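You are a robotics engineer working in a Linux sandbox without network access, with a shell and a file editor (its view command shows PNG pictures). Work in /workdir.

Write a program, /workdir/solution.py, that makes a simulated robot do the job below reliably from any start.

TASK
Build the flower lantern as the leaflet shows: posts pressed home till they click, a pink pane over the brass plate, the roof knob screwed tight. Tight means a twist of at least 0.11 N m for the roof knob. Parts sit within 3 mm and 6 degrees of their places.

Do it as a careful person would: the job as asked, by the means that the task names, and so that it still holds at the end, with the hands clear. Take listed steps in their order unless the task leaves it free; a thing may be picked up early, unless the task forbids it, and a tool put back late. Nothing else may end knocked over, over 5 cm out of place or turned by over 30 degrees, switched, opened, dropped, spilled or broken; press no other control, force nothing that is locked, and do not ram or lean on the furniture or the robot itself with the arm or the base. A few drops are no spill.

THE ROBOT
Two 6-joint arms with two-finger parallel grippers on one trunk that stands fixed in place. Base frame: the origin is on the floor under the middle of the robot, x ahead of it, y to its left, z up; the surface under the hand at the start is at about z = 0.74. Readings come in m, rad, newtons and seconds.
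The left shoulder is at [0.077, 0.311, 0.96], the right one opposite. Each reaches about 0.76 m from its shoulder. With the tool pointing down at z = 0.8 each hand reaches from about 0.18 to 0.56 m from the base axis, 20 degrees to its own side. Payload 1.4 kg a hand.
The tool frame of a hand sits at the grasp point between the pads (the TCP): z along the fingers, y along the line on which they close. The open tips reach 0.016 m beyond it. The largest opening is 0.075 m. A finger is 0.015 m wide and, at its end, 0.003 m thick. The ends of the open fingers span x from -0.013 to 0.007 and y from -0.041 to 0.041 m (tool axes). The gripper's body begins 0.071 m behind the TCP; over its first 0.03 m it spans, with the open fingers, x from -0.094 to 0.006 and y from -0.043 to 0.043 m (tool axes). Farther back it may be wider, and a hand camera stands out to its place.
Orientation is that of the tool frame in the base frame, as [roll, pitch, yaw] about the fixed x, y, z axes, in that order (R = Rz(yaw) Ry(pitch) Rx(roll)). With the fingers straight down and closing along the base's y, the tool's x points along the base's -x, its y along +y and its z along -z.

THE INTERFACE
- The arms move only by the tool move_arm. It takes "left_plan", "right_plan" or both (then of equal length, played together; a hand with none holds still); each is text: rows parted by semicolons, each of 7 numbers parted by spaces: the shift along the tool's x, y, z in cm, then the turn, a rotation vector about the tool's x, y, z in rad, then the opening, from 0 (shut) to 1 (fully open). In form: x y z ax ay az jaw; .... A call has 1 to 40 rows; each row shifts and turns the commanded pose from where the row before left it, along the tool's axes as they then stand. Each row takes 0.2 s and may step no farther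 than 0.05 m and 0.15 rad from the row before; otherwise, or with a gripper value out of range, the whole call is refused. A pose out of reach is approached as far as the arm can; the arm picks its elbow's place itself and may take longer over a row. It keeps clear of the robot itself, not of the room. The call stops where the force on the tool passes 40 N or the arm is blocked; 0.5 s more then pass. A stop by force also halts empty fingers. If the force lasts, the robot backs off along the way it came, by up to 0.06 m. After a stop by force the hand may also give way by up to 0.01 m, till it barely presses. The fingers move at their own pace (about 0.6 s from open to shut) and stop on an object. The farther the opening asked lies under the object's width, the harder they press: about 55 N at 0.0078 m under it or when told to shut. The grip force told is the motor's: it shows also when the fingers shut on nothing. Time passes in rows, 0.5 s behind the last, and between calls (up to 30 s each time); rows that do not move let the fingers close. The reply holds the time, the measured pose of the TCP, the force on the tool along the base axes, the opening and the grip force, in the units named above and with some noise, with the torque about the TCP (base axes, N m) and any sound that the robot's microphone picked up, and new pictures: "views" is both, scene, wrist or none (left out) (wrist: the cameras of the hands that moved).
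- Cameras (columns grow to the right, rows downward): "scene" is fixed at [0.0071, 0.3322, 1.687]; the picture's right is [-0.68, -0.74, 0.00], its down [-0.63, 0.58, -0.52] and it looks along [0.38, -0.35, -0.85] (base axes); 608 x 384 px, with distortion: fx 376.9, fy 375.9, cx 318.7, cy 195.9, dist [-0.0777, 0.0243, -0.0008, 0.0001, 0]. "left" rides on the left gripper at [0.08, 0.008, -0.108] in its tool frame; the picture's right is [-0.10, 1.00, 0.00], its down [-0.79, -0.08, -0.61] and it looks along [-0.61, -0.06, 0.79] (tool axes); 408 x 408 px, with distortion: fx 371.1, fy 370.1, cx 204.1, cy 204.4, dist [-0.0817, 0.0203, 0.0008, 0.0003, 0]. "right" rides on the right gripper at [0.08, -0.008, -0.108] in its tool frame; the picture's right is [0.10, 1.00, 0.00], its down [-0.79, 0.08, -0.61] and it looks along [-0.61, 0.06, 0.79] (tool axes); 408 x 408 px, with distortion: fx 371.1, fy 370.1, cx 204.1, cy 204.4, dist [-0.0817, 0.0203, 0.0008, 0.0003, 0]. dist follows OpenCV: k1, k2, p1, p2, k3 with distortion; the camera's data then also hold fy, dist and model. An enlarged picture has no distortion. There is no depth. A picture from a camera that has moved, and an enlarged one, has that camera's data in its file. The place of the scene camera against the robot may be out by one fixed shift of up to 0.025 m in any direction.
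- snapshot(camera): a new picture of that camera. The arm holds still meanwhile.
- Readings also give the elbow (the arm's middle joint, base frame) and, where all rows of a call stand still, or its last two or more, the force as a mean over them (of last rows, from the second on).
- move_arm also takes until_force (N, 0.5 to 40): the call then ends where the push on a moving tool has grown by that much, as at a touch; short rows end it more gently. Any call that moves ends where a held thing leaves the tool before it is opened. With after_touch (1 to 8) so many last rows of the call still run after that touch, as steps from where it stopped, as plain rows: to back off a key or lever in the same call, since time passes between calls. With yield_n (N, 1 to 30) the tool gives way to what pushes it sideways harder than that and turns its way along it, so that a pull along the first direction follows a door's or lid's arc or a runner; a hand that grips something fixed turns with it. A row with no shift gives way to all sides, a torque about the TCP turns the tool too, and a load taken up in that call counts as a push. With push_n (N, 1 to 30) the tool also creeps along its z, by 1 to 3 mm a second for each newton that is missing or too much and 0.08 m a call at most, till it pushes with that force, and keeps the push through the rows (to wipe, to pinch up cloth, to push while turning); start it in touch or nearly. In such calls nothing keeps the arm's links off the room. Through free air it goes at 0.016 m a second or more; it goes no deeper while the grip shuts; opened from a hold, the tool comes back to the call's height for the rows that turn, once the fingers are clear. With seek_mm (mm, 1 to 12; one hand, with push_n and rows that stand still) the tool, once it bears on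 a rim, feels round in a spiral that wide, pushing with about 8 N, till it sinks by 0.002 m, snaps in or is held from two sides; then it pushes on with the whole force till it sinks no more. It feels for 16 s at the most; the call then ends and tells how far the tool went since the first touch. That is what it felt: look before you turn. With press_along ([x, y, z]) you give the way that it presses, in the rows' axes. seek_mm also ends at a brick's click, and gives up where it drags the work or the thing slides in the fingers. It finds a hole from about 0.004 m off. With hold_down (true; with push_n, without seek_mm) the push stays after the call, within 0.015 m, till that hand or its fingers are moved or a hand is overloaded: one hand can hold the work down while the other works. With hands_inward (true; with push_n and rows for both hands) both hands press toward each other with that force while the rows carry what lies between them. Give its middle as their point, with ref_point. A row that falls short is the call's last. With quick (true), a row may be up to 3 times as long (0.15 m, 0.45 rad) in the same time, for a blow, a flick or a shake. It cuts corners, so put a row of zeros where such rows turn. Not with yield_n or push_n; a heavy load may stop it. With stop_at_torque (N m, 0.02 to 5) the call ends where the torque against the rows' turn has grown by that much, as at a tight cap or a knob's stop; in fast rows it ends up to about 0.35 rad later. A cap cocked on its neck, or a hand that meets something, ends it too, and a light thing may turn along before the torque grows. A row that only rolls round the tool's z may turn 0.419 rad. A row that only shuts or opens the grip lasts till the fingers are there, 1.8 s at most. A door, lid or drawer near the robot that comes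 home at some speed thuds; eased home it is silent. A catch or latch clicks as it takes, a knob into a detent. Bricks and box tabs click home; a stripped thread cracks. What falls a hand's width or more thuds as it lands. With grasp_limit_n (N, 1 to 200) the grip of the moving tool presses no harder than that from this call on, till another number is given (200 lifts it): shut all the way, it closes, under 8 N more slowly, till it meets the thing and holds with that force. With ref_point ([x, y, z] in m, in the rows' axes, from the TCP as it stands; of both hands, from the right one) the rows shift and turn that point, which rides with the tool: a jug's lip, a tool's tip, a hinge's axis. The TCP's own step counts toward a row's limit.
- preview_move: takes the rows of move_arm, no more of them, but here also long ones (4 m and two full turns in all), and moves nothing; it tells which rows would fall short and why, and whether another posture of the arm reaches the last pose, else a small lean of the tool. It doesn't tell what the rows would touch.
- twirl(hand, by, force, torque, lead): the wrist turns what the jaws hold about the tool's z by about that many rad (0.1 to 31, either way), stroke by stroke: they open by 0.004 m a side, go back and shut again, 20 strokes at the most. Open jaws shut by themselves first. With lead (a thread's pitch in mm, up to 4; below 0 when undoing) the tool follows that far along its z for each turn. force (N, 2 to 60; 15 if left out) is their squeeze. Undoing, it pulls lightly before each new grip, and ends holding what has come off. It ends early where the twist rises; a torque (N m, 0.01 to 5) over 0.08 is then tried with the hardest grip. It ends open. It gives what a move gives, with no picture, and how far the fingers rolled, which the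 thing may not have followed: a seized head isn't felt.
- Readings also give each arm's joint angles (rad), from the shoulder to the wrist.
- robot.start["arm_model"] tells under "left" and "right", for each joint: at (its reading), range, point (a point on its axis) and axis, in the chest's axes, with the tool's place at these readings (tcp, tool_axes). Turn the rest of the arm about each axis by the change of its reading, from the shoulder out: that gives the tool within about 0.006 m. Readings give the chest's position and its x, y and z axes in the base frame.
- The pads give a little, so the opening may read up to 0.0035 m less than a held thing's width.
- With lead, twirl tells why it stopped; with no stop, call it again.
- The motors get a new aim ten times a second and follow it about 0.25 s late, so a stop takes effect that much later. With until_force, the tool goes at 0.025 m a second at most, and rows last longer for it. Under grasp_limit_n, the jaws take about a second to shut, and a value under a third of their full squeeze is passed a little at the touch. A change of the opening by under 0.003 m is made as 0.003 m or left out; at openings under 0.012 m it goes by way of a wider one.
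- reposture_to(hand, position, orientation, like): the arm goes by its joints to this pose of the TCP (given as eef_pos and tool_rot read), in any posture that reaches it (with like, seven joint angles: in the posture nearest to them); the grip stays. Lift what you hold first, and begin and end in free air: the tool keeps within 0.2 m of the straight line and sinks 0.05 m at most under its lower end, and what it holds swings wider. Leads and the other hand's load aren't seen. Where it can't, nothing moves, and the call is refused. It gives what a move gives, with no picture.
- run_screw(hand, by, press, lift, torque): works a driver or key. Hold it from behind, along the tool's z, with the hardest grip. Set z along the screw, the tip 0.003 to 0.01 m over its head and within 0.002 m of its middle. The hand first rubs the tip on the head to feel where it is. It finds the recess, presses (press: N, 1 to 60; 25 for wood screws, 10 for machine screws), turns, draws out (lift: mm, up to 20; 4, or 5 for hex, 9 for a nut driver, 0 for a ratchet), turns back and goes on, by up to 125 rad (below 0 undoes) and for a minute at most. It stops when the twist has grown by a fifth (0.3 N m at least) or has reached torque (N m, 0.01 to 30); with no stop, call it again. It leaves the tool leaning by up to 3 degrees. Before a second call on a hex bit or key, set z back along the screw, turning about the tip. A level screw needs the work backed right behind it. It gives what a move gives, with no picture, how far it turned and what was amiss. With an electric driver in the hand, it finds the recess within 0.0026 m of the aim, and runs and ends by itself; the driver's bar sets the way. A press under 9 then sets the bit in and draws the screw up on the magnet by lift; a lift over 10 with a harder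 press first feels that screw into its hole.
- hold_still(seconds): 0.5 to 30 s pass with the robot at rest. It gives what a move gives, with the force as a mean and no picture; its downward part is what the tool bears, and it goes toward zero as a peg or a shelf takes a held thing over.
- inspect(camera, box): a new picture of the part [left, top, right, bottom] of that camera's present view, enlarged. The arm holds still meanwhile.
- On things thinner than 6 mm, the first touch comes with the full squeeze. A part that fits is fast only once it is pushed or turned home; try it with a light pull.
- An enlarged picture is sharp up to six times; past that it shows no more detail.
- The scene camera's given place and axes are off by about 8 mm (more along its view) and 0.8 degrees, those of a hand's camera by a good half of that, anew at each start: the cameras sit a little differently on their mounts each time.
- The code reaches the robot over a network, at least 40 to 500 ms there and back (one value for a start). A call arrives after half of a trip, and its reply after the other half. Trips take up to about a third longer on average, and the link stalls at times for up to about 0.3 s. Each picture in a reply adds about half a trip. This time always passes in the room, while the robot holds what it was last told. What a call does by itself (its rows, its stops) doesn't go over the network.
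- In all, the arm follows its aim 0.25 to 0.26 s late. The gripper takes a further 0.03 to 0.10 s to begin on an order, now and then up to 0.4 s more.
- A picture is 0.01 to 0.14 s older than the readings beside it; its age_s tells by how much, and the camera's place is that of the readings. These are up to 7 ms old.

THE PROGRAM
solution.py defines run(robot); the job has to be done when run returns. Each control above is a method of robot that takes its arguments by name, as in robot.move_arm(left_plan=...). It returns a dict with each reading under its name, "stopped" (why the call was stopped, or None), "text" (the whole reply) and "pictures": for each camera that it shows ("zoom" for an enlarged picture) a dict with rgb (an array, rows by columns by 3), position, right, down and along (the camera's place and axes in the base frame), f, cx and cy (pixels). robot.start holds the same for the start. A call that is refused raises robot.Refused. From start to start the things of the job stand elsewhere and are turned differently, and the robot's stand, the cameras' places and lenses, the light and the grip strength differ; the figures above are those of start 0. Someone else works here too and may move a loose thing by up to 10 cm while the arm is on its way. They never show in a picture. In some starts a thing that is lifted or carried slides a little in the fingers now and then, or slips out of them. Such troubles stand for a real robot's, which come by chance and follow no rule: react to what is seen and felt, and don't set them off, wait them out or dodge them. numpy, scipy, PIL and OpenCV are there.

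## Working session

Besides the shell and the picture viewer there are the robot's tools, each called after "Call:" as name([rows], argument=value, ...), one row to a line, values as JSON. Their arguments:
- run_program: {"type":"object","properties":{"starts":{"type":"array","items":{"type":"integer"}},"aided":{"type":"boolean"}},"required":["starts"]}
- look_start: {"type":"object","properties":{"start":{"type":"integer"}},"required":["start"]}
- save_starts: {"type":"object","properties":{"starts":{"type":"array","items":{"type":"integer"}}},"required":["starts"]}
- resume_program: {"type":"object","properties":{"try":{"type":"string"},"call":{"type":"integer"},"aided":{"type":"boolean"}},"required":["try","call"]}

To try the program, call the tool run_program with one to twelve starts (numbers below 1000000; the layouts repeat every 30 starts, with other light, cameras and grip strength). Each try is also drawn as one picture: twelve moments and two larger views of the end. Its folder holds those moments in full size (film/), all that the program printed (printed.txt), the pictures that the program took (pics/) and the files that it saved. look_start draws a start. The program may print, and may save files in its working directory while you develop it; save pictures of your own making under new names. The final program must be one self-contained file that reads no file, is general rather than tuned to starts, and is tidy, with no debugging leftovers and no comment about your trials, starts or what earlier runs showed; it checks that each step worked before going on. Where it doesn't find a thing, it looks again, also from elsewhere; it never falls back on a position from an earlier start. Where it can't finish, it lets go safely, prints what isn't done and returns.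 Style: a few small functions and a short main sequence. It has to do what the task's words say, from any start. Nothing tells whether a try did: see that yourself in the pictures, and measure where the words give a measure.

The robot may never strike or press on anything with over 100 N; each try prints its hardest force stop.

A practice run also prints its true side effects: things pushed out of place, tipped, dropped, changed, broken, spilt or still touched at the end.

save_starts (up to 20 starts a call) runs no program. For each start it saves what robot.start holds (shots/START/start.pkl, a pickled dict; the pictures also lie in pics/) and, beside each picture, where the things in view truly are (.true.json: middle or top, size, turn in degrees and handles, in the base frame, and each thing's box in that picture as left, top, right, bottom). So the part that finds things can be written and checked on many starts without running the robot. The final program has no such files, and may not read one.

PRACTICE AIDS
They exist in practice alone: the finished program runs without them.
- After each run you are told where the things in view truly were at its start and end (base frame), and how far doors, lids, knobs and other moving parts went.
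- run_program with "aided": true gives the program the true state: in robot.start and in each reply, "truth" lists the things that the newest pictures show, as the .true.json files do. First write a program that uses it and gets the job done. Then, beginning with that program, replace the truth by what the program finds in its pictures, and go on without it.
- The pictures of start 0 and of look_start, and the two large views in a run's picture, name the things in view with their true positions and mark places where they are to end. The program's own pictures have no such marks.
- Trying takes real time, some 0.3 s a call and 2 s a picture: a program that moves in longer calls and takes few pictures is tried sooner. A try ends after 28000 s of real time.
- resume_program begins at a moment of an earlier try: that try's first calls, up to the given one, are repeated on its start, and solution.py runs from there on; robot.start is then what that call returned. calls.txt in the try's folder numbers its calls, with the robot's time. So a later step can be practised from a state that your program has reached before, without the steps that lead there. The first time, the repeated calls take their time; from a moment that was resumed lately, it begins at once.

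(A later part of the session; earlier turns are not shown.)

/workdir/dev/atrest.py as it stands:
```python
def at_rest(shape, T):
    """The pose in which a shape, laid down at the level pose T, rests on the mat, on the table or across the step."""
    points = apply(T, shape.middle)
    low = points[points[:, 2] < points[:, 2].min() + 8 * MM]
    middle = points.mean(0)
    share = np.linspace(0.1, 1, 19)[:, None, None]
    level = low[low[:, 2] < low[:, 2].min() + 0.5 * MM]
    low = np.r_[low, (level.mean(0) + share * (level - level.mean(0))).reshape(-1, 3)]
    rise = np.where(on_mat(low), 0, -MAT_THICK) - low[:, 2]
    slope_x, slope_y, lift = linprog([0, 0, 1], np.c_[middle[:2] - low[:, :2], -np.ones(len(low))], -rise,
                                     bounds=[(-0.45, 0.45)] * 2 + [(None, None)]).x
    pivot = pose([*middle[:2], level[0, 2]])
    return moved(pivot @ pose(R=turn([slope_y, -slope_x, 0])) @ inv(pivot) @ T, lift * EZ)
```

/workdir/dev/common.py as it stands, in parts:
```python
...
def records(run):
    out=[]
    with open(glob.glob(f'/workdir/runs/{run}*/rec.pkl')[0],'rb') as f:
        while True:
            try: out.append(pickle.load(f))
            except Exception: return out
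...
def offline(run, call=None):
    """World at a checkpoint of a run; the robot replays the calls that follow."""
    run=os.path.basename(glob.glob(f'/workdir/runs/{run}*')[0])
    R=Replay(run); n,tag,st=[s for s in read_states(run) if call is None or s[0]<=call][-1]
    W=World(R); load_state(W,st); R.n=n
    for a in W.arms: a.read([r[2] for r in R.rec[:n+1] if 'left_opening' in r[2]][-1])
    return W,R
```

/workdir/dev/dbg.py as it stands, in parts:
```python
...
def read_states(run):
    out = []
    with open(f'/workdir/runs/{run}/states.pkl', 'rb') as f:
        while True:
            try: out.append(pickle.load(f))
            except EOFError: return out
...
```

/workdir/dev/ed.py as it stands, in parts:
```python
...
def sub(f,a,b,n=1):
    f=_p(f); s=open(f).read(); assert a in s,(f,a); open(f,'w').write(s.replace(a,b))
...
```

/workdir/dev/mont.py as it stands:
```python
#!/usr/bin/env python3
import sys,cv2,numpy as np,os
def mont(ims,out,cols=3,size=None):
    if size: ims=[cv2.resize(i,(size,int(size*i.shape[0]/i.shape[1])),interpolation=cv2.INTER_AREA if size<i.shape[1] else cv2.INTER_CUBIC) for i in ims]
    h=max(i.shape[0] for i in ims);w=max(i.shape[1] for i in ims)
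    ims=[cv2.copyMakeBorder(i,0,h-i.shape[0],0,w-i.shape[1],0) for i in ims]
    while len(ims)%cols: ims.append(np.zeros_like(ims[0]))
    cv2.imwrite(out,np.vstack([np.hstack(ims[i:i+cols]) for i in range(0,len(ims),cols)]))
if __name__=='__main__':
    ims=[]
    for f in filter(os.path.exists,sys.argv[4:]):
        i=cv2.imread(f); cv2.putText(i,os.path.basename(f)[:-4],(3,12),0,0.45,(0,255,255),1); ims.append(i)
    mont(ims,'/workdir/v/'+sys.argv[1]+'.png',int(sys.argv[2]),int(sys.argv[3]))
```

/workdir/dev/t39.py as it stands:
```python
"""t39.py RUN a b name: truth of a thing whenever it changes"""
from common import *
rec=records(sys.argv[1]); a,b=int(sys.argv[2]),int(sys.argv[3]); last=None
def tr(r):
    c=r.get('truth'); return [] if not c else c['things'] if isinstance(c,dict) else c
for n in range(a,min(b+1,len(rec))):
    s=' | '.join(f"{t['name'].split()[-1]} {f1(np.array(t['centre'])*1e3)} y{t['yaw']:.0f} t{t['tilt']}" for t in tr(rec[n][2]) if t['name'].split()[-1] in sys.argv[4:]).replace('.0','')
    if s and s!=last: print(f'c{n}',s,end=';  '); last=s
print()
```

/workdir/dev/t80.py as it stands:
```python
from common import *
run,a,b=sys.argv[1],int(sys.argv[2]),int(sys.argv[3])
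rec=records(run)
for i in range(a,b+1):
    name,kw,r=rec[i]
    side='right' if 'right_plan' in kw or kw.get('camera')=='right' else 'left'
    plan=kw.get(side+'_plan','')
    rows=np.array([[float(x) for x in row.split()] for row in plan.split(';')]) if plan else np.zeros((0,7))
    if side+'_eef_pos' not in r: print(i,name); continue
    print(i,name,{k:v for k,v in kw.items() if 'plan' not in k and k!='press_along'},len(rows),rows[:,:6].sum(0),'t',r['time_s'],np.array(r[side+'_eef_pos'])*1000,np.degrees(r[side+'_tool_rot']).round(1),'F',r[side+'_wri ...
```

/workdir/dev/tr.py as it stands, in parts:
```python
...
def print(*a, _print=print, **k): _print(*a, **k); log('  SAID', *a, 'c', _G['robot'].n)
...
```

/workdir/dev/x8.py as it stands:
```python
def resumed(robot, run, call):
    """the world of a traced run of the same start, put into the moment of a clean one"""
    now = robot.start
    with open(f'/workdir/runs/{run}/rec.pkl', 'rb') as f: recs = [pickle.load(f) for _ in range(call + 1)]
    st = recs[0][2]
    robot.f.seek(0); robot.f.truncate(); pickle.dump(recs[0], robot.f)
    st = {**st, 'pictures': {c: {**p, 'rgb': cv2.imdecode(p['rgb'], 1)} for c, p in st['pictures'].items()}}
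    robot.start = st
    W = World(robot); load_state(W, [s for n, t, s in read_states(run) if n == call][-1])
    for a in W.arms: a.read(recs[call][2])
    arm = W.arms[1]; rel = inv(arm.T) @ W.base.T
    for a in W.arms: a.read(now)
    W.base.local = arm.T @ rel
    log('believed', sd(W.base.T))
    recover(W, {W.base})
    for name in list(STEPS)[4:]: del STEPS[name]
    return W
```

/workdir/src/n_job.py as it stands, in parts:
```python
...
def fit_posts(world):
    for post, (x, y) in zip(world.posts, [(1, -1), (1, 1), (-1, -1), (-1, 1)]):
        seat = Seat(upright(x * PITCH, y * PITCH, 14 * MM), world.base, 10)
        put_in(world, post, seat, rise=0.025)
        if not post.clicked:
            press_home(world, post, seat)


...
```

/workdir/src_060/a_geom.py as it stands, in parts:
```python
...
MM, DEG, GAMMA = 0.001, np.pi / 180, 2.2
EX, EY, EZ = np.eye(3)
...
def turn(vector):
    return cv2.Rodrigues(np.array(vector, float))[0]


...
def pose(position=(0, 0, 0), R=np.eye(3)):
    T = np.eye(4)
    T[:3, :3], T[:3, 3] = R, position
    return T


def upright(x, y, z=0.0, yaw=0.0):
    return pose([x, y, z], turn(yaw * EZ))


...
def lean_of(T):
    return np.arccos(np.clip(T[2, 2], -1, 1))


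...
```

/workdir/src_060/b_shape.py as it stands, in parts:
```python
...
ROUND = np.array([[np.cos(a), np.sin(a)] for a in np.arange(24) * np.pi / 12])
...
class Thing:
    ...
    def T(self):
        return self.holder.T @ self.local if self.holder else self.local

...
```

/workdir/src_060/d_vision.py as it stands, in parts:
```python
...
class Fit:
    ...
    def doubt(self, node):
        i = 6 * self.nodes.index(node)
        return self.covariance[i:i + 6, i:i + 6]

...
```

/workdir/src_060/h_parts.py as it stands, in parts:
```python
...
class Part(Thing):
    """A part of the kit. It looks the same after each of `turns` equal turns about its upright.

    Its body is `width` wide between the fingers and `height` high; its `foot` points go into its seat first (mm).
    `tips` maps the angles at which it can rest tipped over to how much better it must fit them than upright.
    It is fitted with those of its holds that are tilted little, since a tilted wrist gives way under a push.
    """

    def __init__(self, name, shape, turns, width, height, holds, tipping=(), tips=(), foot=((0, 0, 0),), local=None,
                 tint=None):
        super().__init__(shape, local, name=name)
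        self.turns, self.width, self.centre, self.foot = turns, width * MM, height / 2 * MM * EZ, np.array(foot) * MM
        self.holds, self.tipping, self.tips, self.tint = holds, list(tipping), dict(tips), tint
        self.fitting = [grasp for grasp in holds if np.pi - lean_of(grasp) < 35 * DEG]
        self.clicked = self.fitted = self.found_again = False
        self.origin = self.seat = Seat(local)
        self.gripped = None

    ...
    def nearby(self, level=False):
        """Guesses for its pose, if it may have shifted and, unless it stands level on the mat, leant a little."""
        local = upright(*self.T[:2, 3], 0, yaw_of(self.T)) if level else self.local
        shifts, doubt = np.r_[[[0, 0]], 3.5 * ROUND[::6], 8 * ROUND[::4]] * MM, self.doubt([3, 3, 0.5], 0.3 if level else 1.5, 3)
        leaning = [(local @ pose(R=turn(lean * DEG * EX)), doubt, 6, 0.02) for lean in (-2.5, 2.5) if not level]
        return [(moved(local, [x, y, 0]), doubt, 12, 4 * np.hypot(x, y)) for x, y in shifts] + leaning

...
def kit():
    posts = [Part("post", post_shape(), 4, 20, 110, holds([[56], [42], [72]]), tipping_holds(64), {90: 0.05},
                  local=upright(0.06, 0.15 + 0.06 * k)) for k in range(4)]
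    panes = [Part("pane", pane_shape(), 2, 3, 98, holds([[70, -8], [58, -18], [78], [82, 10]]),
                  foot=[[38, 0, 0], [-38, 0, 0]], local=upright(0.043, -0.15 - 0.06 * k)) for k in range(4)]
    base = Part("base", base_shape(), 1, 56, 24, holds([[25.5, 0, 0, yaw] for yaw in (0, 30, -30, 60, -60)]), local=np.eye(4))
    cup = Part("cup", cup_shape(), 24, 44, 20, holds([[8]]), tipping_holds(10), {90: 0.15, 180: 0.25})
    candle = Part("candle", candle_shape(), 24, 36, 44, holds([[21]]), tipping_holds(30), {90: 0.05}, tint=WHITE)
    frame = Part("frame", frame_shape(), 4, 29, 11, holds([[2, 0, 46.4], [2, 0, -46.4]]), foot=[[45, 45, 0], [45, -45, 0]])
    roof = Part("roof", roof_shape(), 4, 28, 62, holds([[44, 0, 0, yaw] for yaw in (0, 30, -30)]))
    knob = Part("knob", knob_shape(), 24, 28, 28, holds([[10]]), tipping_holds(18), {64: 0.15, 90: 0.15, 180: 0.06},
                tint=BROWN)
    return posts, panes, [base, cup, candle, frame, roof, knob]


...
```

```bash
cd /workdir/dev; cat > t91.py <<'E'
"""extra lean guesses at each first look of a post's pick"""
from common import *
class Done(BaseException): pass
def tr(r):
    c=r.get('truth'); return [] if not c else c['things'] if isinstance(c,dict) else c
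for run in sys.argv[1:]:
  for d in sorted(glob.glob(f'/workdir/runs/{run}*')):
    d=os.path.basename(d)
    if not os.path.exists(f'/workdir/runs/{d}/states.pkl'): continue
    calls=sorted({n for n,t,s in read_states(d) if t=='post'})
    for c in calls:
        try: W,R=offline(d,c)
        except Exception as e: print(d,c,'load',repr(e)); continue
        _s=W.settle
        def st(views,part,guesses):
            if part not in W.posts or part.holder: return _s(views,part,guesses)
            local=part.local; doubt=part.doubt([3,3,.5],1.5,3); rack=part.T[0,3]>0.04
            s0=_s(views,part,guesses); T0=part.T
            out=[]
            for lean in (4,8):
                s=_s(views,part,[(local@pose(R=turn(lean*DEG*np.r_[way,0])),doubt,6,0) for way in ROUND[::3]])
                out.append('%d: %.2f lean %.1f dir %.0f'%(lean,s,lean_of(part.T)/DEG,np.arctan2(part.T[1,2],part.T[0,2])/DEG))
            print(d,c,'rack' if rack else 'mat ','plain %.2f lean %.1f'%(s0,lean_of(T0)/DEG),'|',' | '.join(out),flush=True)
            raise Done
        W.settle=st
        try: fit_posts(W)
        except (Done,Diverged,Trouble) as e:
            if not isinstance(e,Done): print(d,c,repr(e))
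E
export OMP_NUM_THREADS=1; (timeout 550 python3 t91.py 064 061 > /tmp/a.txt 2>&1 & timeout 550 python3 t91.py 059 058 > /tmp/b.txt 2>&1; wait); cat /tmp/a.txt /tmp/b.txt; grep -n "^ROUND" ../src/*.py
```

```text
064_start518 20 rack plain 0.94 lean 0.2 | 4: 0.80 lean 4.0 dir 177 | 8: 0.67 lean 7.9 dir 178
064_start518 82 rack plain 0.93 lean 0.4 | 4: 0.78 lean 3.3 dir -5 | 8: 0.71 lean 7.1 dir -3
064_start518 127 rack plain 0.77 lean 0.9 | 4: 0.79 lean 4.4 dir 3 | 8: 0.92 lean 7.6 dir 1
064_start518 178 Diverged(187, 'move_arm')
064_start518 193 mat  plain 0.91 lean 0.1 | 4: 0.73 lean 3.9 dir 177 | 8: 0.73 lean 6.9 dir -2
064_start518 247 rack plain 0.94 lean 0.5 | 4: 0.78 lean 4.1 dir 180 | 8: 0.70 lean 7.3 dir 2
061_start511 174 rack plain 0.91 lean 0.1 | 4: 0.68 lean 3.9 dir 180 | 8: 0.60 lean 7.4 dir 179
061_start511 227 rack plain 0.84 lean 0.9 | 4: 0.57 lean 4.0 dir -177 | 8: 0.50 lean 7.3 dir -2
061_start511 270 rack plain 0.89 lean 0.2 | 4: 0.60 lean 3.9 dir -177 | 8: 0.48 lean 7.3 dir -178
061_start511 311 rack plain 0.86 lean 0.5 | 4: 0.59 lean 3.9 dir 179 | 8: 0.56 lean 8.1 dir -180
061_start514 165 rack plain 0.84 lean 0.1 | 4: 0.66 lean 4.0 dir -180 | 8: 0.50 lean 7.4 dir -2
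061_start514 232 rack plain 0.90 lean 0.3 | 4: 0.69 lean 4.0 dir -178 | 8: 0.57 lean 7.2 dir -2
061_start514 277 rack plain 0.87 lean 0.3 | 4: 0.68 lean 3.7 dir -3 | 8: 0.53 lean 8.8 dir -1
061_start514 321 rack plain 0.86 lean 0.4 | 4: 0.61 lean 4.5 dir -178 | 8: 0.49 lean 8.0 dir -179
061_start518 191 rack plain 0.91 lean 0.2 | 4: 0.76 lean 3.9 dir -3 | 8: 0.68 lean 7.0 dir -2
061_start518 252 rack plain 0.92 lean 0.5 | 4: 0.72 lean 3.7 dir 177 | 8: 0.63 lean 7.2 dir -2
061_start518 290 rack plain 0.95 lean 0.1 | 4: 0.77 lean 3.5 dir 178 | 8: 0.69 lean 7.2 dir -2
061_start518 337 rack plain 0.93 lean 0.2 | 4: 0.74 lean 4.1 dir 178 | 8: 0.67 lean 7.5 dir 3
059_start473 327 Trouble('the post found nothing to stand on')
059_start473 349 Diverged(361, 'move_arm')
059_start473 367 mat  plain 0.90 lean 0.2 | 4: 0.67 lean 3.5 dir 180 | 8: 0.51 lean 6.6 dir -179
059_start473 401 rack plain 0.93 lean 0.4 | 4: 0.79 lean 3.5 dir -177 | 8: 0.64 lean 7.3 dir 2
058_start453 147 rack plain 0.90 lean 0.3 | 4: 0.68 lean 3.9 dir -176 | 8: 0.56 lean 7.5 dir -1
058_start453 210 rack plain 0.93 lean 0.2 | 4: 0.69 lean 4.1 dir -178 | 8: 0.54 lean 8.1 dir -2
058_start453 255 rack plain 0.93 lean 0.1 | 4: 0.70 lean 3.6 dir 180 | 8: 0.59 lean 7.0 dir -3
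058_start453 301 rack plain 0.91 lean 0.6 | 4: 0.63 lean 4.0 dir -179 | 8: 0.53 lean 7.9 dir -180
058_start455 127 rack plain 0.92 lean 0.4 | 4: 0.71 lean 3.8 dir 0 | 8: 0.58 lean 7.1 dir 0
058_start455 205 rack plain 0.94 lean 0.3 | 4: 0.68 lean 4.2 dir 179 | 8: 0.62 lean 7.1 dir -0
058_start455 266 rack plain 0.94 lean 0.2 | 4: 0.76 lean 3.5 dir -4 | 8: 0.66 lean 6.9 dir -2
058_start455 311 rack plain 0.95 lean 0.1 | 4: 0.72 lean 3.7 dir 178 | 8: 0.61 lean 7.1 dir 4
058_start456 246 rack plain 0.91 lean 0.1 | 4: 0.66 lean 3.7 dir -0 | 8: 0.58 lean 8.1 dir 1
058_start456 283 rack plain 0.90 lean 0.7 | 4: 0.60 lean 4.1 dir -2 | 8: 0.49 lean 7.5 dir -1
058_start456 327 rack plain 0.91 lean 0.4 | 4: 0.59 lean 4.0 dir -177 | 8: 0.51 lean 7.7 dir -177
058_start456 367 rack plain 0.90 lean 0.4 | 4: 0.64 lean 4.0 dir -177 | 8: 0.51 lean 8.1 dir -179
058_start459 150 rack plain 0.90 lean 0.2 | 4: 0.70 lean 3.9 dir -177 | 8: 0.54 lean 7.7 dir -1
058_start459 213 rack plain 0.92 lean 0.1 | 4: 0.65 lean 4.1 dir -179 | 8: 0.50 lean 8.1 dir -179
058_start459 252 rack plain 0.93 lean 0.2 | 4: 0.57 lean 4.1 dir 175 | 8: 0.55 lean 7.4 dir -180
058_start459 291 rack plain 0.93 lean 0.4 | 4: 0.58 lean 4.1 dir -180 | 8: 0.55 lean 7.9 dir 179
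058_start461 146 rack plain 0.91 lean 0.2 | 4: 0.69 lean 3.8 dir -180 | 8: 0.54 lean 7.4 dir -1
058_start461 188 rack plain 0.88 lean 0.4 | 4: 0.56 lean 4.2 dir -180 | 8: 0.51 lean 7.5 dir -1
058_start461 235 rack plain 0.90 lean 0.3 | 4: 0.56 lean 4.2 dir -179 | 8: 0.56 lean 8.2 dir 180
058_start461 273 rack plain 0.86 lean 0.2 | 4: 0.61 lean 4.2 dir -180 | 8: 0.51 lean 7.2 dir 1
058_start465 162 rack plain 0.93 lean 0.1 | 4: 0.73 lean 3.8 dir -4 | 8: 0.70 lean 7.2 dir -2
058_start465 222 rack plain 0.91 lean 0.1 | 4: 0.70 lean 4.2 dir -179 | 8: 0.54 lean 7.2 dir -1
058_start465 273 rack plain 0.92 lean 0.0 | 4: 0.71 lean 3.5 dir -1 | 8: 0.60 lean 7.1 dir -2
058_start465 324 rack plain 0.90 lean 0.4 | 4: 0.67 lean 4.0 dir -3 | 8: 0.58 lean 7.8 dir -179
058_start467 152 rack plain 0.89 lean 0.1 | 4: 0.76 lean 4.2 dir 178 | 8: 0.51 lean 8.1 dir 1
058_start467 199 rack plain 0.88 lean 0.3 | 4: 0.62 lean 4.0 dir -176 | 8: 0.59 lean 7.5 dir -179
058_start467 239 rack plain 0.91 lean 0.2 | 4: 0.60 lean 3.9 dir -179 | 8: 0.50 lean 7.5 dir 1
058_start467 291 rack plain 0.91 lean 0.3 | 4: 0.61 lean 4.1 dir 178 | 8: 0.52 lean 8.3 dir 179
058_start470 147 rack plain 0.87 lean 0.2 | 4: 0.59 lean 4.0 dir -178 | 8: 0.51 lean 8.2 dir 1
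058_start470 208 rack plain 0.89 lean 0.4 | 4: 0.69 lean 3.8 dir -4 | 8: 0.55 lean 8.2 dir -2
058_start470 254 rack plain 0.91 lean 0.5 | 4: 0.69 lean 3.7 dir -179 | 8: 0.60 lean 7.0 dir -3
058_start470 315 rack plain 0.94 lean 0.6 | 4: 0.63 lean 4.3 dir -179 | 8: 0.50 lean 8.3 dir 180
058_start471 137 rack plain 0.90 lean 0.3 | 4: 0.73 lean 3.8 dir 178 | 8: 0.60 lean 8.1 dir 178
058_start471 198 rack plain 0.91 lean 0.2 | 4: 0.70 lean 4.3 dir 178 | 8: 0.62 lean 7.4 dir -1
058_start471 248 rack plain 0.94 lean 0.3 | 4: 0.80 lean 3.9 dir -180 | 8: 0.66 lean 8.9 dir -0
058_start471 312 rack plain 0.89 lean 0.5 | 4: 0.62 lean 4.2 dir -8 | 8: 0.57 lean 7.3 dir -4
058_start473 167 rack plain 0.94 lean 0.1 | 4: 0.69 lean 3.7 dir 178 | 8: 0.56 lean 8.6 dir 179
058_start473 209 rack plain 0.94 lean 0.6 | 4: 0.70 lean 3.8 dir -4 | 8: 0.67 lean 6.9 dir 0
058_start473 279 rack plain 0.95 lean 0.1 | 4: 0.67 lean 4.0 dir 180 | 8: 0.60 lean 7.3 dir -0
058_start473 334 Diverged(344, 'move_arm')
058_start473 348 Diverged(359, 'move_arm')
058_start473 363 Diverged(373, 'move_arm')
058_start473 371 Diverged(379, 'snapshot')
058_start475 133 rack plain 0.93 lean 0.1 | 4: 0.71 lean 3.9 dir -180 | 8: 0.54 lean 8.1 dir -180
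058_start475 171 rack plain 0.88 lean 0.2 | 4: 0.72 lean 3.6 dir 180 | 8: 0.57 lean 9.0 dir -2
058_start475 212 rack plain 0.93 lean 0.2 | 4: 0.78 lean 3.6 dir 179 | 8: 0.61 lean 7.6 dir 179
058_start475 266 rack plain 0.93 lean 0.3 | 4: 0.75 lean 3.9 dir -179 | 8: 0.56 lean 7.0 dir -2
058_start479 158 rack plain 0.95 lean 0.1 | 4: 0.77 lean 3.9 dir 179 | 8: 0.68 lean 6.8 dir -1
058_start479 262 rack plain 0.93 lean 0.1 | 4: 0.76 lean 3.9 dir 1 | 8: 0.70 lean 7.4 dir 1
058_start479 299 rack plain 0.93 lean 0.2 | 4: 0.69 lean 4.0 dir -1 | 8: 0.57 lean 7.5 dir -0
058_start479 366 rack plain 0.91 lean 1.1 | 4: 0.63 lean 3.8 dir 176 | 8: 0.61 lean 7.3 dir 4
../src/b_shape.py:7:ROUND = np.array([[np.cos(a), np.sin(a)] for a in np.arange(24) * np.pi / 12])
../src/l_find.py:10:ROUNDS = [([], 0.35), (LOOKOUTS, 0.2), (MORE_LOOKOUTS, 0.1)]
```

```bash
cd /workdir/dev; python3 - <<'E'
from ed import *
sub('h_parts.py','''    `tips` maps the angles at which it can rest tipped over to how much better it must fit them than upright.
''','''    `tips` maps the angles at which it can rest tipped over to how much better it must fit them than upright.
    `leans` are the turns, in degrees and either way, by which it may stand askew in a rack or a seat.
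''')
sub('h_parts.py','''                 tint=None):''','''                 tint=None, leans=(2.5 * EX,)):''')
sub('h_parts.py','''self.holds, self.tipping, self.tips, self.tint = holds, list(tipping), dict(tips), tint''','''self.holds, self.tipping, self.tips, self.tint, self.leans = holds, list(tipping), dict(tips), tint, leans''')
sub('h_parts.py','''        leaning = [(local @ pose(R=turn(lean * DEG * EX)), doubt, 6, 0.02) for lean in (-2.5, 2.5) if not level]
''','''        leaning = [(local @ pose(R=turn(way * lean)), doubt, 6, 0.02) for lean in self.leans for way in (-DEG, DEG) if not level]
''')
sub('h_parts.py','''                  local=upright(0.06, 0.15 + 0.06 * k)) for k in range(4)]''','''                  local=upright(0.06, 0.15 + 0.06 * k), leans=(3 * EX, 4 * EY, 8 * EX, 8 * EY)) for k in range(4)]''')
E
grep -n "def load_state" -A22 dbg.py; awk '{ if (length($0)>130) print FILENAME": "FNR": "length($0)}' ../src/*.py; ./build.py dbg.py tr.py x7.py x8.py "RESUME=('061_start518',153,2)"
```

```text
42:def load_state(W, st):
43-    allt = [W.board] + W.posts + W.panes + W.loose + W.arms
44-    for p, (local, h, name) in zip(allt, st['parts']): p.local, p.holder, p.clicked = local, None if h is None else allt[h], name[1] is True
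45-    for p, (local, h, name) in zip(allt, st['parts']):
46-        if len(name) > 2 and name[3]: p.fitted, p.seat = name[2], Seat(name[3][0], None if name[3][1] is None else allt[name[3][1]], name[3][2] / MM)
47-    for p in allt: p.gripped = p.local
48-    for a, d in zip(W.arms, st['arms']):
49-        a.calibration.state, a.calibration.P = d['state'], d['P']; a.held = None if d['held'] is None else allt[d['held']]
50-        for k in ('mount', 'jaw', 'located', 'angles', 'reading', 'opening'): setattr(a, k, d[k])
51-        a.shape = hand_shape(a.opening); a.errors = a.calibration.errors(a.angles, a.calibration.state)
52-_states = open('states.pkl', 'wb')
53-def checkpoint(W, tag):
54-    pickle.dump((_G['robot'].n, tag, dump_state(W)), _states); _states.flush()
55-def read_states(run):
56-    out = []
57-    with open(f'/workdir/runs/{run}/states.pkl', 'rb') as f:
58-        while True:
59-            try: out.append(pickle.load(f))
60-            except EOFError: return out
61-def resumed(robot, run, call):
62-    with open(f'/workdir/runs/{run}/rec.pkl', 'rb') as f: st = pickle.load(f)[2]
63-    st['pictures'] = {c: {**p, 'rgb': cv2.imdecode(p['rgb'], 1)} for c, p in st['pictures'].items()}
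64-    now, robot.start = robot.start, st; robot.n = call
```

Call:
resume_program(try="060_start518", call=132, aided=true)

```text
start 518: the program ran to its end; ended at 888 s after 401 calls; force stops 0; side effects: none; picture: runs/065_start518/film.png
truly, at the start (base frame, m): candle cup middle [0.377, -0.038, 0.758], turned 8.0 degrees; battery candle middle [0.51, 0.174, 0.778], turned 6.0 degrees; flower pane middle [0.536, -0.202, 0.797], turned 0.0 degrees; flower pane middle [0.536, -0.262, 0.797], turned 0.0 degrees; flower pane middle [0.536, -0.382, 0.797], turned 0.0 degrees; flower pane middle [0.536, -0.322, 0.797], turned 0.0 degrees; top frame middle [0.341, 0.229, 0.753], turned 44.0 degrees; lantern roof middle [0.354, -0.347, 0.783], turned 147.0 degrees; lantern post middle [0.553, 0.28, 0.807], turned -90.0 degrees; lantern post middle [0.553, 0.22, 0.807], turned -90.0 degrees; lantern post middle [0.553, 0.16, 0.807], turned -90.0 degrees; lantern post middle [0.553, 0.1, 0.807], turned -90.0 degrees; roof knob middle [0.328, 0.03, 0.762], turned 11.0 degrees; lantern base middle [0.493, -0.05, 0.763], turned -90.0 degrees; work board middle [0.448, -0.05, 0.753], turned -90.0 degrees
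truly, at the end (base frame, m): candle cup middle [0.369, -0.157, 0.782], turned -7.0 degrees; battery candle middle [0.369, -0.158, 0.806], turned -39.0 degrees; flower pane middle [0.536, -0.202, 0.797], turned 0.0 degrees; flower pane middle [0.536, -0.262, 0.797], turned 0.0 degrees; flower pane middle [0.536, -0.382, 0.797], turned 0.0 degrees; flower pane middle [0.536, -0.322, 0.797], turned 0.0 degrees; top frame middle [0.341, 0.228, 0.753], turned 44.0 degrees; lantern roof middle [0.354, -0.348, 0.783], turned 147.0 degrees; lantern post middle [0.324, -0.112, 0.821], turned -180.0 degrees; lantern post middle [0.325, -0.202, 0.821], turned -179.0 degrees; lantern post middle [0.414, -0.111, 0.821], turned -180.0 degrees; lantern post middle [0.415, -0.201, 0.821], turned -179.0 degrees; roof knob middle [0.328, 0.029, 0.762], turned 11.0 degrees; lantern base middle [0.369, -0.157, 0.763], turned -90.0 degrees
Trying again, as the post did not go into its place.
The lantern is built.
```

```bash
cd /workdir/dev; ./sm 065_start518; awk '/== post/{n++} n>=3' ../runs/065_start518/log.txt | cut -c1-190 | head -110; python3 t39.py 065_start518 100 260 post | tr ';' '\n' | awk -F'|' '{print substr($1,1,6), $2}' | uniq -f1 | head -70
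```

```text
  FIND ['base'] c 0
  located base lead 1.00 1.00 3 -123.9,-105.5,11.8 lean .3 yaw -.2
#setting c8 
  FIND ['candle', 'cup'] c 8
  located cup lead 1.00 1.00 3 on base -123.6,-105.9,34.0 lean .6 yaw -14.9
  located candle lead 1.00 1.00 6 on cup -123.6,-106.5,49.9 lean .7 yaw -45.4 cup; cand; base;
#posts c20 [l*30.0][r10.0] post;[r15.0](snap)[l30.0] post;[r15.0](snap)[l30.0]
    c199 {'push_n': 5, 'seek_mm': 4} the left tool went since the first touch: [.0005, .0003, -.0006]
    c218 {'push_n': 5, 'seek_mm': 4} the left tool went since the first touch: [.0002, .0003, -.0006]
    c245 {'push_n': 5, 'seek_mm': 4} the left tool went since the first touch: [.0005, -.0003, -.0003]
    c266 {'push_n': 5, 'seek_mm': 4} the left tool went since the first touch: [.0006, -.0008, -.0004]
  SAID Trying again, as the post did not go into its place. c 271
  FIND ['post', 'base'] c 271
  located base lead 1.00 1.00 3 -124.3,-106.6,11.9 lean .1 yaw .3[l30.7]
  located post lead .76 .90 3 -21.3,339.2,55.0 lean .2 yaw -.7
#posts c295  post; post;[l30.0] post;[r15.0](snap)[l20.0] post;[r15.0](snap)
  SAID The lantern is built. c 399
END c 401 cpu 66 real 874
== post c 123 t 474.8
  chose left  tilt 30.0 -4.5,0.0,59.4 headings -0.0,-90.2
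  n0125 pick l board 97/99  -0.2,-0.6,-0.5,0.1,-0.1,-0.0
  settled post 0.89 -1.0,-0.1,0.6,-0.0,7.5,-0.3
  n0127 pick l board 79/83  0.1,-0.8,-0.4,0.1,0.0,0.1
  settled post 0.92 -0.4,0.2,0.3,-0.0,-0.1,0.6
  n0131 pick l board 70/74  0.7,-0.6,-0.3,0.0,0.1,0.1
  SHIFTED -1.2,0.1,-0.3,0.0,0.3,-0.0
  picked True 0.0192 -0.0,-0.2,0.8,-0.0,-0.1,-0.0
  n0136 watch l board 45/50  1.0,0.7,0.5,-0.1,0.1,0.0 | base 29/31 -0.1,-0.4,0.0,0.0,0.0,0.1 | post 47/68 -0.0,0.0,0.0,0.0,0.0,0.0
  n0140 watch l board 46/51  1.1,1.7,-0.3,-0.2,0.1,-0.2 | base 49/57 -0.4,-0.1,0.0,0.0,-0.0,-0.0 | post 67/88 0.0,0.1,0.1,0.1,-0.0,-0.0
  settled base 0.82 0.0,0.0,0.0,0.0,0.0,-0.0
  n0150 watch l board 38/46  0.7,-0.5,0.6,0.1,0.1,0.0 | base 47/56 0.3,0.1,-0.0,0.0,0.0,0.0 | post 67/84 -0.0,0.1,0.1,0.1,0.0,0.0
  settled base 0.85 -0.0,0.0,0.0,-0.0,0.0,0.0
  n0161 watch l board 40/45  1.0,0.3,0.6,-0.1,0.2,0.0 | base 40/51 0.0,-0.1,0.0,-0.0,0.0,-0.0 | post 62/83 0.0,0.1,0.0,0.1,-0.0,-0.0
  settled base 0.80 0.0,-0.0,0.0,-0.0,0.0,-0.0
  n0172 watch l board 44/50  0.8,0.6,0.0,-0.1,0.1,-0.1 | base 44/52 -0.1,0.1,0.0,0.0,0.0,0.0 | post 66/83 0.1,0.1,0.0,0.1,-0.1,0.0
  settled base 0.85 -0.0,0.0,0.0,-0.0,0.0,0.0
  n0179 watch l board 41/47  0.8,0.0,0.5,0.0,0.1,-0.0 | base 53/63 0.1,-0.0,-0.0,-0.0,0.0,-0.0 | post 64/83 0.1,0.1,0.0,0.0,-0.1,0.0
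  settled base 0.84 0.0,-0.0,0.0,-0.0,0.0,-0.0
  aligned -1.0,0.0,11.3,-0.0,0.1,-0.0 1.4,-3.8,0.3
  pushed 5 -1.8,-0.5,7.8,-0.1,0.1,0.0 -3.6,2.5,5.2
  n0182 watch l board 38/40  -0.8,0.7,-0.6,-0.1,-0.1,-0.0 | base 28/29 -0.0,-0.0,-0.0,-0.0,-0.0,-0.1 | post 46/61 0.0,-0.0,-0.0,-0.0,-0.0,0.0
  n0188 watch l board 44/49  0.9,1.0,-0.1,-0.1,0.1,-0.1 | base 44/52 -0.1,-0.2,0.0,0.0,0.0,0.2 | post 61/76 0.1,0.2,0.0,0.1,-0.1,0.0
  settled base 0.84 -0.0,-0.0,0.0,-0.0,0.0,0.0
  n0197 watch l board 42/48  0.3,-0.0,0.2,-0.0,0.1,-0.0 | base 47/57 0.2,-0.1,-0.0,-0.0,0.0,-0.1 | post 56/76 0.1,0.1,0.0,0.1,-0.1,0.0
  settled base 0.83 0.0,-0.0,0.0,-0.0,0.0,-0.0
  aligned 0.1,-0.1,12.3,-0.2,0.0,0.2 2.2,-0.5,1.6
    c199 move_arm {'push_n': 5, 'seek_mm': 4} the left tool went since the first touch: [0.0005, 0.0003, -0.0006]
  pushed 5 1.1,-0.8,9.3,-0.1,-2.5,0.2 -3.9,6.6,6.2
  n0200 watch l board 32/38  -1.3,0.5,-0.9,-0.0,-0.2,0.0 | base 29/34 -0.3,0.1,0.0,0.0,-0.0,0.0 | post 42/55 -0.0,-0.1,-0.0,-0.0,0.0,0.0
  n0211 watch l board 45/49  1.9,1.3,0.4,-0.2,0.3,-0.1 | base 44/53 0.0,-0.0,-0.0,0.0,0.0,0.1 | post 71/93 -0.1,0.1,0.2,0.1,0.1,-0.0
  settled base 0.84 -0.0,-0.0,0.0,-0.0,-0.0,-0.0
  n0216 watch l board 44/50  0.6,0.5,-0.0,-0.1,0.1,-0.0 | base 53/63 -0.1,-0.3,0.0,0.0,0.0,0.0 | post 71/92 -0.0,0.1,0.1,0.0,0.0,-0.0
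  settled base 0.82 -0.0,-0.0,0.0,-0.0,0.0,-0.0
  aligned -0.6,0.4,12.1,-0.0,0.0,-0.0 -1.9,2.9,-1.1
    c218 move_arm {'push_n': 5, 'seek_mm': 4} the left tool went since the first touch: [0.0002, 0.0003, -0.0006]
  pushed 5 1.6,1.4,8.0,0.3,-2.7,0.6 -4.8,7.6,6.9
  n0219 watch l board 28/34  -1.7,0.1,-0.8,0.0,-0.3,0.0 | base 31/32 0.1,0.2,-0.0,-0.0,-0.0,-0.1 | post 47/68 -0.0,-0.0,-0.0,-0.0,0.0,0.0
  n0232 watch l board 43/49  0.5,0.4,0.1,-0.1,0.1,-0.0 | base 50/63 0.1,-0.3,-0.0,0.0,0.0,0.2 | post 70/93 -0.1,0.1,0.2,0.1,0.1,-0.0
  settled base 0.82 -0.0,0.0,0.0,-0.0,0.0,0.0
  n0236 watch l board 41/47  0.9,0.5,0.1,-0.1,0.2,-0.0 | base 46/63 -0.3,-0.6,0.0,-0.0,0.0,-0.0 | post 68/90 0.0,0.1,0.1,0.0,-0.0,-0.0
  settled base 0.77 -0.0,0.6,-0.0,0.0,-0.0,-0.0
  n0243 watch l board 43/49  0.4,-0.0,0.1,0.0,0.1,-0.0 | base 50/60 0.1,-0.2,-0.0,0.0,0.0,0.0 | post 67/89 0.0,0.1,0.0,0.0,-0.0,-0.0
  settled base 0.84 0.0,-0.0,0.0,0.0,0.0,-0.0
  aligned -0.2,0.4,12.5,-0.0,0.0,0.2 -0.7,1.6,-1.0
    c245 move_arm {'push_n': 5, 'seek_mm': 4} the left tool went since the first touch: [0.0005, -0.0003, -0.0003]
  pushed 5 2.3,-0.0,8.7,0.6,-2.0,0.4 3.2,-3.3,8.3
  n0246 watch l board 33/37  -0.6,1.1,-0.8,-0.2,-0.1,-0.1 | base 29/31 -0.4,-0.0,0.0,0.0,-0.0,-0.0 | post 48/66 -0.0,-0.0,0.0,-0.0,0.0,0.0
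  n0254 watch l board 40/47  0.6,-0.6,0.6,0.1,0.1,0.0 | base 48/59 0.5,-0.2,-0.0,0.0,0.0,0.1 | post 71/91 -0.1,0.1,0.2,0.0,0.1,-0.0
  settled base 0.82 0.0,-0.0,0.0,-0.0,0.0,-0.0
  n0264 watch l board 41/46  0.3,-0.7,0.7,0.1,0.1,0.1 | base 50/62 0.0,-0.0,0.0,-0.0,0.0,0.0 | post 71/88 -0.1,0.1,0.1,0.0,0.1,-0.0
  settled base 0.82 -0.0,0.0,0.0,-0.0,0.0,-0.0
  aligned 0.1,-0.0,11.4,0.0,0.1,-0.2 -0.3,1.5,-1.6
    c266 move_arm {'push_n': 5, 'seek_mm': 4} the left tool went since the first touch: [0.0006, -0.0008, -0.0004]
  pushed 5 3.2,-1.3,8.7,0.3,-1.9,-1.0 2.9,-4.1,8.7
  n0267 watch l board 15/32  -0.5,0.3,-0.3,-0.1,-0.1,-0.0 | base 25/32 0.1,-0.0,-0.0,-0.0,-0.0,-0.0 | post 49/70 -0.1,-0.0,0.1,-0.0,0.1,0.0
  SAID Trying again, as the post did not go into its place. c 271
  FIND ['post', 'base'] c 271
  n0273 look_from r board 281/293  -0.0,0.8,-0.3,-0.1,-0.0,-0.1
  n0275 look_from r board 331/333  -0.4,-0.3,-0.2,0.1,-0.1,0.0
  n0277 look_from r board 182/188  0.7,0.4,-0.5,-0.1,0.1,-0.0
  settled base 0.85 -0.3,0.3,0.1,-0.0,0.1,-0.1
  located base lead 1.00 1.00 3 on None -124.3,-106.6,11.9 lean 0.1 yaw 0.3
== aside post c 278
  chose left  tilt 30.7 -4.6,-0.2,58.4 headings 0.2,-0.2
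  SHIFTED 0.8,0.1,-5.1,0.1,0.0,-0.0
  n0281 watch l board 103/103  0.3,0.5,-0.3,0.0,0.0,-0.1 | base 0/0 0.0,0.0,0.0,0.0,0.0,0.0 | post 57/80 -0.0,0.0,0.0,0.0,0.0,-0.0
  pushed 5 0.5,0.0,0.8,0.1,-0.2,-0.2 0.8,-0.1,3.3
  pushed 5 0.6,0.2,0.5,0.1,-0.1,-0.2 -4.4,0.3,4.4
  pushed 5 0.7,-0.0,0.4,0.1,-0.2,-0.2 -1.7,-0.4,7.3
  sunk 0.7,-0.0,0.4,0.1,-0.2,-0.2 -1.7,-0.4,7.3
  n0289 release l board 137/137  -0.3,-0.9,0.1,0.1,-0.1,0.1 | base 0/0 0.0,0.0,0.0,0.0,0.0,0.0
  settled post 0.93 0.9,-0.9,-0.3,-0.1,0.3,-0.6
  n0290 look_from l board 161/161  -0.3,-0.4,-0.3,0.1,-0.1,0.1
  n0292 look_from l board 81/81  0.0,0.4,-0.1,-0.1,0.0,-0.0
  n0294 look_from l board 536/541  -1.1,-0.1,0.4,-0.0,0.0,0.1
  settled post 0.93 1.4,-0.4,-0.5,-0.1,-0.1,-0.1
  settled post 0.92 0.1,-0.4,2.2,-0.3,-0.0,3.6
  settled post 0.34 -0.9,-0.5,1.5,-0.8,-0.7,0.2
  settled post 0.43 -2.0,338.4,86.6,-180.0,-0.1,-0.1
  located post lead 0.76 0.90 3 on None -21.3,339.2,55.0 lean 0.2 yaw -0.7
##### posts c 295 cpu 51 real 696
== post c 295 t 739.0
  FINAL post 0.3,0.2,0.4,-0.0,0.1,-0.0
== post c 295 t 739.0
  FINAL post 0.2,0.2,0.2,-0.0,0.0,-0.1
== post c 295 t 739.0
  chose left  tilt 30.0 -4.5,0.0,59.4 headings -0.7,-89.7
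  n0296 pick l board 145/145  -0.1,0.5,-0.1,-0.0,-0.0,-0.1
  settled post 0.94 0.1,0.0,0.1,0.1,0.0,-0.1
  n0301 pick l board 97/97  0.4,0.3,0.1,-0.0,0.1,-0.1
  SHIFTED -0.3,0.1,-1.8,0.1,0.0,-0.0
  picked True 0.0192 0.6,-0.0,-1.0,-0.3,0.1,0.1
  n0306 watch l board 52/60  0.9,1.7,-0.6,-0.2,0.1,-0.2 | base 30/30 0.1,-0.4,0.0,0.0,0.0,0.2 | post 48/73 -0.0,0.0,-0.0,0.0,0.0,0.0
  n0311 watch l board 42/49  0.6,-1.4,1.0,0.2,0.1,0.0 | base 48/57 0.1,0.0,-0.0,0.0,0.0,0.1 | post 67/95 0.0,0.1,0.1,0.0,-0.0,-0.0
  settled base 0.84 -0.0,0.0,0.0,-0.0,0.0,0.0
  n0319 watch l board 49/54  0.1,-0.0,-0.1,0.0,0.0,0.0 | base 50/61 -0.3,-0.2,0.0,0.0,0.0,0.2 | post 68/95 0.0,0.0,0.1,0.0,-0.0,-0.0
  settled base 0.84 -0.0,-0.0,0.0,-0.0,0.0,0.0
  n0330 watch l board 46/50  0.9,0.4,-0.0,-0.0,0.1,-0.1 | base 54/63 -0.2,-0.1,0.0,-0.0,0.0,-0.0 | post 67/95 0.0,0.1,0.1,0.0,-0.0,-0.0
  settled base 0.85 -0.0,0.0,-0.0,0.0,-0.0,0.0
  aligned -0.5,0.0,11.3,-0.0,0.1,0.1 -0.8,1.8,-0.5
  pushed 5 0.5,-0.8,0.8,-0.2,-0.0,-0.1 -2.4,2.7,0.8
  pushed 5 0.9,-0.5,-1.6,-0.2,-0.3,-0.1 -0.3,2.5,7.4
  n0334 watch l board 25/29  -0.5,0.9,-0.6,-0.2,-0.1,-0.1 | base 31/38 0.2,-0.0,-0.0,-0.0,-0.0,-0.2 | post 42/66 -0.0,-0.0,-0.0,-0.0,0.0,0.0
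  entered 1.1,0.4,-0.8,-0.1,-0.3,0.2 -0.3,2.5,7.4
  sunk 1.1,0.4,-0.8,-0.1,-0.3,0.2 -0.3,2.5,7.4
  n0339 release l board 49/55  0.3,-1.0,0.2,0.2,0.1,0.1 | base 35/39 0.3,0.6,-0.0,0.0,-0.0,0.1
  settled post 0.86 -1.4,0.3,2.2,0.0,0.4,-0.1
  FINAL post 0.8,0.2,1.5,-0.0,-0.0,0.1
c100 p  post 559,220,808 y-90 t7 
  c101  post 559,220,808 y-90 t7 
  c133  post 559,221,828 y-90 t7 
  c135  post 326,-198,840 y180 t0 
  c137  post 327,-199,835 y180 t1 
  c138  post 325,-200,833 y180 t1 
  c141  post 325,-200,834 y180 t1 
  c142  post 324,-201,831 y180 t1 
  c143  post 323,-201,831 y180 t1 
  c144  post 323,-202,835 y180 t1 
  c146  post 323,-202,834 y180 t1 
  c147  post 322,-200,831 y180 t0 
  c148  post 322,-201,832 y180 t1 
  c149  post 323,-201,832 y179 t1 
  c153  post 324,-203,835 y179 t1 
  c154  post 323,-201,830 y179 t1 
  c155  post 324,-202,834 y180 t1 
  c156  post 323,-201,832 y180 t1 
  c157  post 324,-200,831 y180 t1 
  c159  post 325,-202,835 y180 t1 
  c160  post 323,-200,830 y180 t0 
  c163  post 324,-202,833 y180 t1 
  c164  post 324,-200,831 y180 t1 
  c165  post 325,-202,834 y180 t1 
  c166  post 324,-201,832 y180 t1 
  c168  post 325,-202,834 y180 t1 
  c170  post 323,-200,830 y180 t1 
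  c171  post 325,-202,833 y180 t1 
  c174  post 324,-201,832 y180 t1 
  c175  post 325,-203,835 y180 t1 
  c176  post 324,-200,831 y180 t1 
  c177  post 325,-203,834 y180 t1 
  c178  post 324,-201,832 y180 t1 
  c181  post 324,-200,829 y180 t1 
  c186  post 325,-203,833 y180 t1 
  c187  post 325,-202,831 y180 t1 
  c190  post 324,-203,833 y179 t1 
  c191  post 323,-202,831 y179 t1 
  c193  post 323,-202,831 y180 t1 
  c194  post 324,-203,832 y180 t1 
  c195  post 324,-204,833 y180 t1 
  c196  post 324,-203,832 y180 t1 
  c199  post 324,-202,831 y180 t3 
  c201  post 324,-202,831 y180 t4 
  c203  post 324,-201,831 y179 t3 
  c205  post 323,-196,831 y180 t0 
  c206  post 324,-197,831 y180 t0 
  c207  post 324,-198,831 y180 t0 
  c208  post 325,-199,830 y180 t0 
  c210  post 325,-200,831 y180 t1 
  c213  post 325,-203,837 y179 t1 
  c214  post 323,-200,832 y180 t1 
  c215  post 324,-201,833 y180 t1 
  c218  post 325,-202,830 y-180 t4 
  c220  post 325,-202,831 y180 t4 
  c223  post 325,-201,831 y180 t4 
  c224  post 324,-195,831 y180 t0 
  c225  post 324,-196,831 y180 t0 
  c226  post 325,-197,831 y180 t0 
  c227  post 323,-199,832 y180 t1 
  c228  post 324,-202,833 y180 t1 
  c231  post 324,-201,833 y180 t1 
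  c234  post 324,-201,831 y180 t1 
  c235  post 325,-202,833 y180 t1 
  c237  post 324,-201,832 y180 t1 
  c238  post 324,-202,833 y180 t1 
  c239  post 324,-203,834 y-180 t1 
  c241  post 323,-201,831 y-180 t1 
  c242  post 324,-202,833 y-180 t1 
  c245  post 325,-203,831 y-180 t3 
```

```bash
cd /workdir/dev; python3 t39.py 065_start518 300 345 post base | tr ';' '\n' | awk -F'|' '{print substr($1,1,6), $2, $5}' | uniq -f1 | head -40; python3 t39.py 065_start518 130 200 base; python3 t80.py 065_start518 172 203 | cut -c1-220; cd ../runs/065_start518; python3 /workdir/dev/mont.py a 3 560 n0179a.jpg n0179b.jpg n0182a.jpg n0330a.jpg n0330b.jpg n0334a.jpg
```

```text
c300 p  post 472,289,807 y-91 t0   base 369,-157,763 y-90 t0
  c303  post 474,288,830 y-91 t0   base 369,-157,763 y-90 t0
  c305  post 325,-202,843 y-179 t0   base 369,-157,763 y-90 t0
  c307  post 322,-199,831 y-180 t1   base 369,-157,763 y-90 t0
  c308  post 324,-202,835 y-180 t0   base 369,-157,763 y-90 t0
  c309  post 323,-201,833 y-180 t0   base 369,-157,763 y-90 t0
  c310  post 323,-201,834 y-180 t0   base 369,-157,763 y-90 t0
  c313  post 324,-203,836 y-180 t0   base 369,-157,763 y-90 t0
  c314  post 323,-201,834 y-180 t0   base 369,-157,763 y-90 t0
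  c315  post 325,-203,840 y-180 t1   base 369,-157,763 y-90 t0
  c316  post 324,-201,836 y-179 t0   base 369,-157,763 y-90 t0
  c317  post 324,-200,835 y-179 t0   base 369,-157,763 y-90 t0
  c318  post 324,-201,836 y-179 t0   base 369,-157,763 y-90 t0
  c321  post 324,-201,835 y-179 t0   base 369,-157,763 y-90 t0
  c322  post 324,-201,834 y-179 t0   base 369,-157,763 y-90 t0
  c323  post 325,-202,835 y-179 t0   base 369,-157,763 y-90 t0
  c324  post 324,-201,831 y-179 t0   base 369,-157,763 y-90 t0
  c325  post 325,-202,833 y-179 t0   base 369,-157,763 y-90 t0
  c326  post 325,-202,839 y-179 t0   base 369,-157,763 y-90 t0
  c327  post 325,-201,837 y-179 t0   base 369,-157,763 y-90 t0
  c328  post 323,-200,833 y-179 t0   base 369,-157,763 y-90 t0
  c329  post 324,-201,834 y-179 t0   base 369,-157,763 y-90 t0
  c332  post 324,-202,824 y-179 t0   base 369,-157,763 y-90 t0
  c333  post 325,-202,822 y-179 t0   base 369,-157,763 y-90 t0
    
c130 base 369,-155,763 y-90 t0;  c199 base 369,-156,763 y-90 t0;  
172 snapshot
173 inspect
174 move_arm {} 2 [ 0.02 -0.08  0.01  0.    0.   -0.  ] t 533.8 [ 338.8 -189.3  829.6] [179.5  27.4  85.7] F [0.5, 0.2, 0.4] M [-0.05, -0.02, -0.02] op 0.0192 None None
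175 move_arm {} 2 [-0.02 -0.03 -0.    0.    0.    0.  ] t 534.8 [ 339.8 -190.8  830.9] [179.4  27.5  85.4] F [-8.5, 10.8, 0.0] M [-0.02, -0.02, 0.03] op 0.0192 None None
176 move_arm {} 2 [ 0.13 -0.11  0.03  0.    0.   -0.  ] t 535.8 [ 338.5 -188.1  828.4] [179.7  27.1  85.6] F [2.8, -4.6, -0.3] M [-0.01, -0.02, 0.0] op 0.0192 None None
177 move_arm {} 2 [-0.11 -0.02 -0.03  0.   -0.   -0.  ] t 536.7 [ 339.2 -190.6  830.7] [179.6  27.5  85.5] F [-5.1, 6.0, -1.4] M [0.0, -0.04, 0.01] op 0.0192 None None
178 move_arm {} 2 [ 0.13 -0.05  0.03  0.    0.   -0.  ] t 537.7 [ 338.5 -188.8  829.1] [179.8  27.2  85.6] F [1.4, -3.8, 0.3] M [0.03, -0.07, -0.01] op 0.0192 None None
179 snapshot
180 inspect
181 move_arm {'push_n': 5} 5 [0. 0. 0. 0. 0. 0.] t 540.3 [ 338.  -187.7  825.2] [179.9  27.2  85.7] F [-3.6, 2.5, 5.2] M [0.01, -0.1, -0.03] op 0.0192 None None
182 snapshot
183 move_arm {} 2 [-0.04  0.01 -0.14 -0.    0.   -0.  ] t 541.8 [ 337.3 -187.8  825. ] [179.8  27.2  85.6] F [-0.4, -0.5, 2.7] M [0.08, 0.04, -0.01] op 0.0192 None None
184 move_arm {} 2 [-0.12  0.   -0.27 -0.    0.    0.  ] t 542.8 [ 338.  -188.1  825.7] [179.8  27.2  85.6] F [-4.2, 6.6, -0.4] M [-0.07, -0.02, -0.03] op 0.0192 None None
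185 move_arm {} 2 [-0.22 -0.   -0.09  0.    0.    0.  ] t 543.8 [ 337.8 -188.6  826. ] [179.9  27.1  85.6] F [-3.5, 7.5, -0.3] M [-0.03, -0.05, -0.01] op 0.0192 None None
186 move_arm {} 2 [-0.18  0.02 -0.1  -0.   -0.    0.  ] t 544.8 [ 338.9 -191.6  829.5] [179.7  27.2  85.5] F [-6.7, 9.2, -1.3] M [-0.03, -0.05, -0.02] op 0.0192 None None
187 move_arm {} 2 [ 0.12 -0.04  0.    0.    0.    0.  ] t 545.8 [ 338.4 -190.2  828. ] [179.9  27.1  85.5] F [3.8, -6.2, 2.5] M [-0.03, -0.06, 0.0] op 0.0192 None None
188 snapshot
189 inspect
190 move_arm {} 2 [-0.09 -0.08 -0.03 -0.   -0.   -0.  ] t 547.8 [ 337.7 -191.5  829.9] [179.8  27.2  85.4] F [0.7, 0.1, 0.5] M [-0.01, -0.06, 0.0] op 0.0192 None None
191 move_arm {} 2 [ 0.07 -0.02  0.04  0.    0.   -0.  ] t 548.8 [ 337.3 -190.   828.4] [-180.    27.    85.5] F [2.8, -4.1, 0.0] M [0.02, 0.02, 0.02] op 0.0192 None None
192 move_arm {} 2 [-0.07  0.01 -0.   -0.   -0.   -0.  ] t 549.7 [ 336.9 -190.2  828.5] [-180.    27.    85.5] F [3.3, -3.3, -0.6] M [0.02, -0.04, -0.02] op 0.0192 None None
193 move_arm {} 2 [-0.05  0.05 -0.   -0.   -0.   -0.  ] t 550.7 [ 336.9 -190.   828.4] [179.8  27.3  85.7] F [3.4, -4.8, 1.0] M [0.06, -0.01, -0.04] op 0.0192 None None
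194 move_arm {} 2 [-0.06  0.06  0.01  0.    0.    0.  ] t 551.7 [ 337.3 -191.2  829.1] [179.7  27.5  85.7] F [2.4, -4.6, 0.2] M [0.02, 0.01, -0.08] op 0.0192 None None
195 move_arm {} 2 [0.05 0.04 0.01 0.   0.   0.  ] t 552.7 [ 338.4 -192.   829.9] [179.9  27.3  85.8] F [-6.3, 8.5, -0.9] M [-0.08, -0.07, 0.0] op 0.0192 None None
196 move_arm {} 2 [ 0.12 -0.04  0.02  0.    0.    0.  ] t 553.7 [ 338.1 -190.9  828.9] [-180.    27.1   85.8] F [2.2, -0.5, 1.6] M [0.03, -0.01, 0.0] op 0.0192 None None
197 snapshot
198 inspect
199 move_arm {'push_n': 5, 'seek_mm': 4} 5 [0. 0. 0. 0. 0. 0.] t 571.9 [ 337.9 -189.4  824.7] [179.7  29.5  85.8] F [-3.9, 6.6, 6.2] M [-0.19, -0.03, -0.06] op 0.0192 None None
200 snapshot
201 move_arm {} 2 [-0.06  0.02 -0.17 -0.    0.   -0.  ] t 573.3 [ 338.  -189.1  825.1] [179.5  29.7  85.6] F [3.1, -3.5, 7.1] M [-0.06, -0.01, 0.02] op 0.0192 None None
202 move_arm {} 2 [-0.08  0.   -0.19  0.    0.    0.  ] t 574.3 [ 337.4 -189.2  825.6] [179.5  29.8  85.5] F [2.1, -2.6, 4.0] M [-0.13, 0.03, 0.01] op 0.0192 None None
203 move_arm {} 2 [-0.03  0.   -0.09 -0.    0.   -0.  ] t 575.3 [ 337.9 -188.9  825.8] [179.5  29.2  85.4] F [-3.6, 5.8, 2.2] M [-0.17, 0.01, 0.04] op 0.0192 None None
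```

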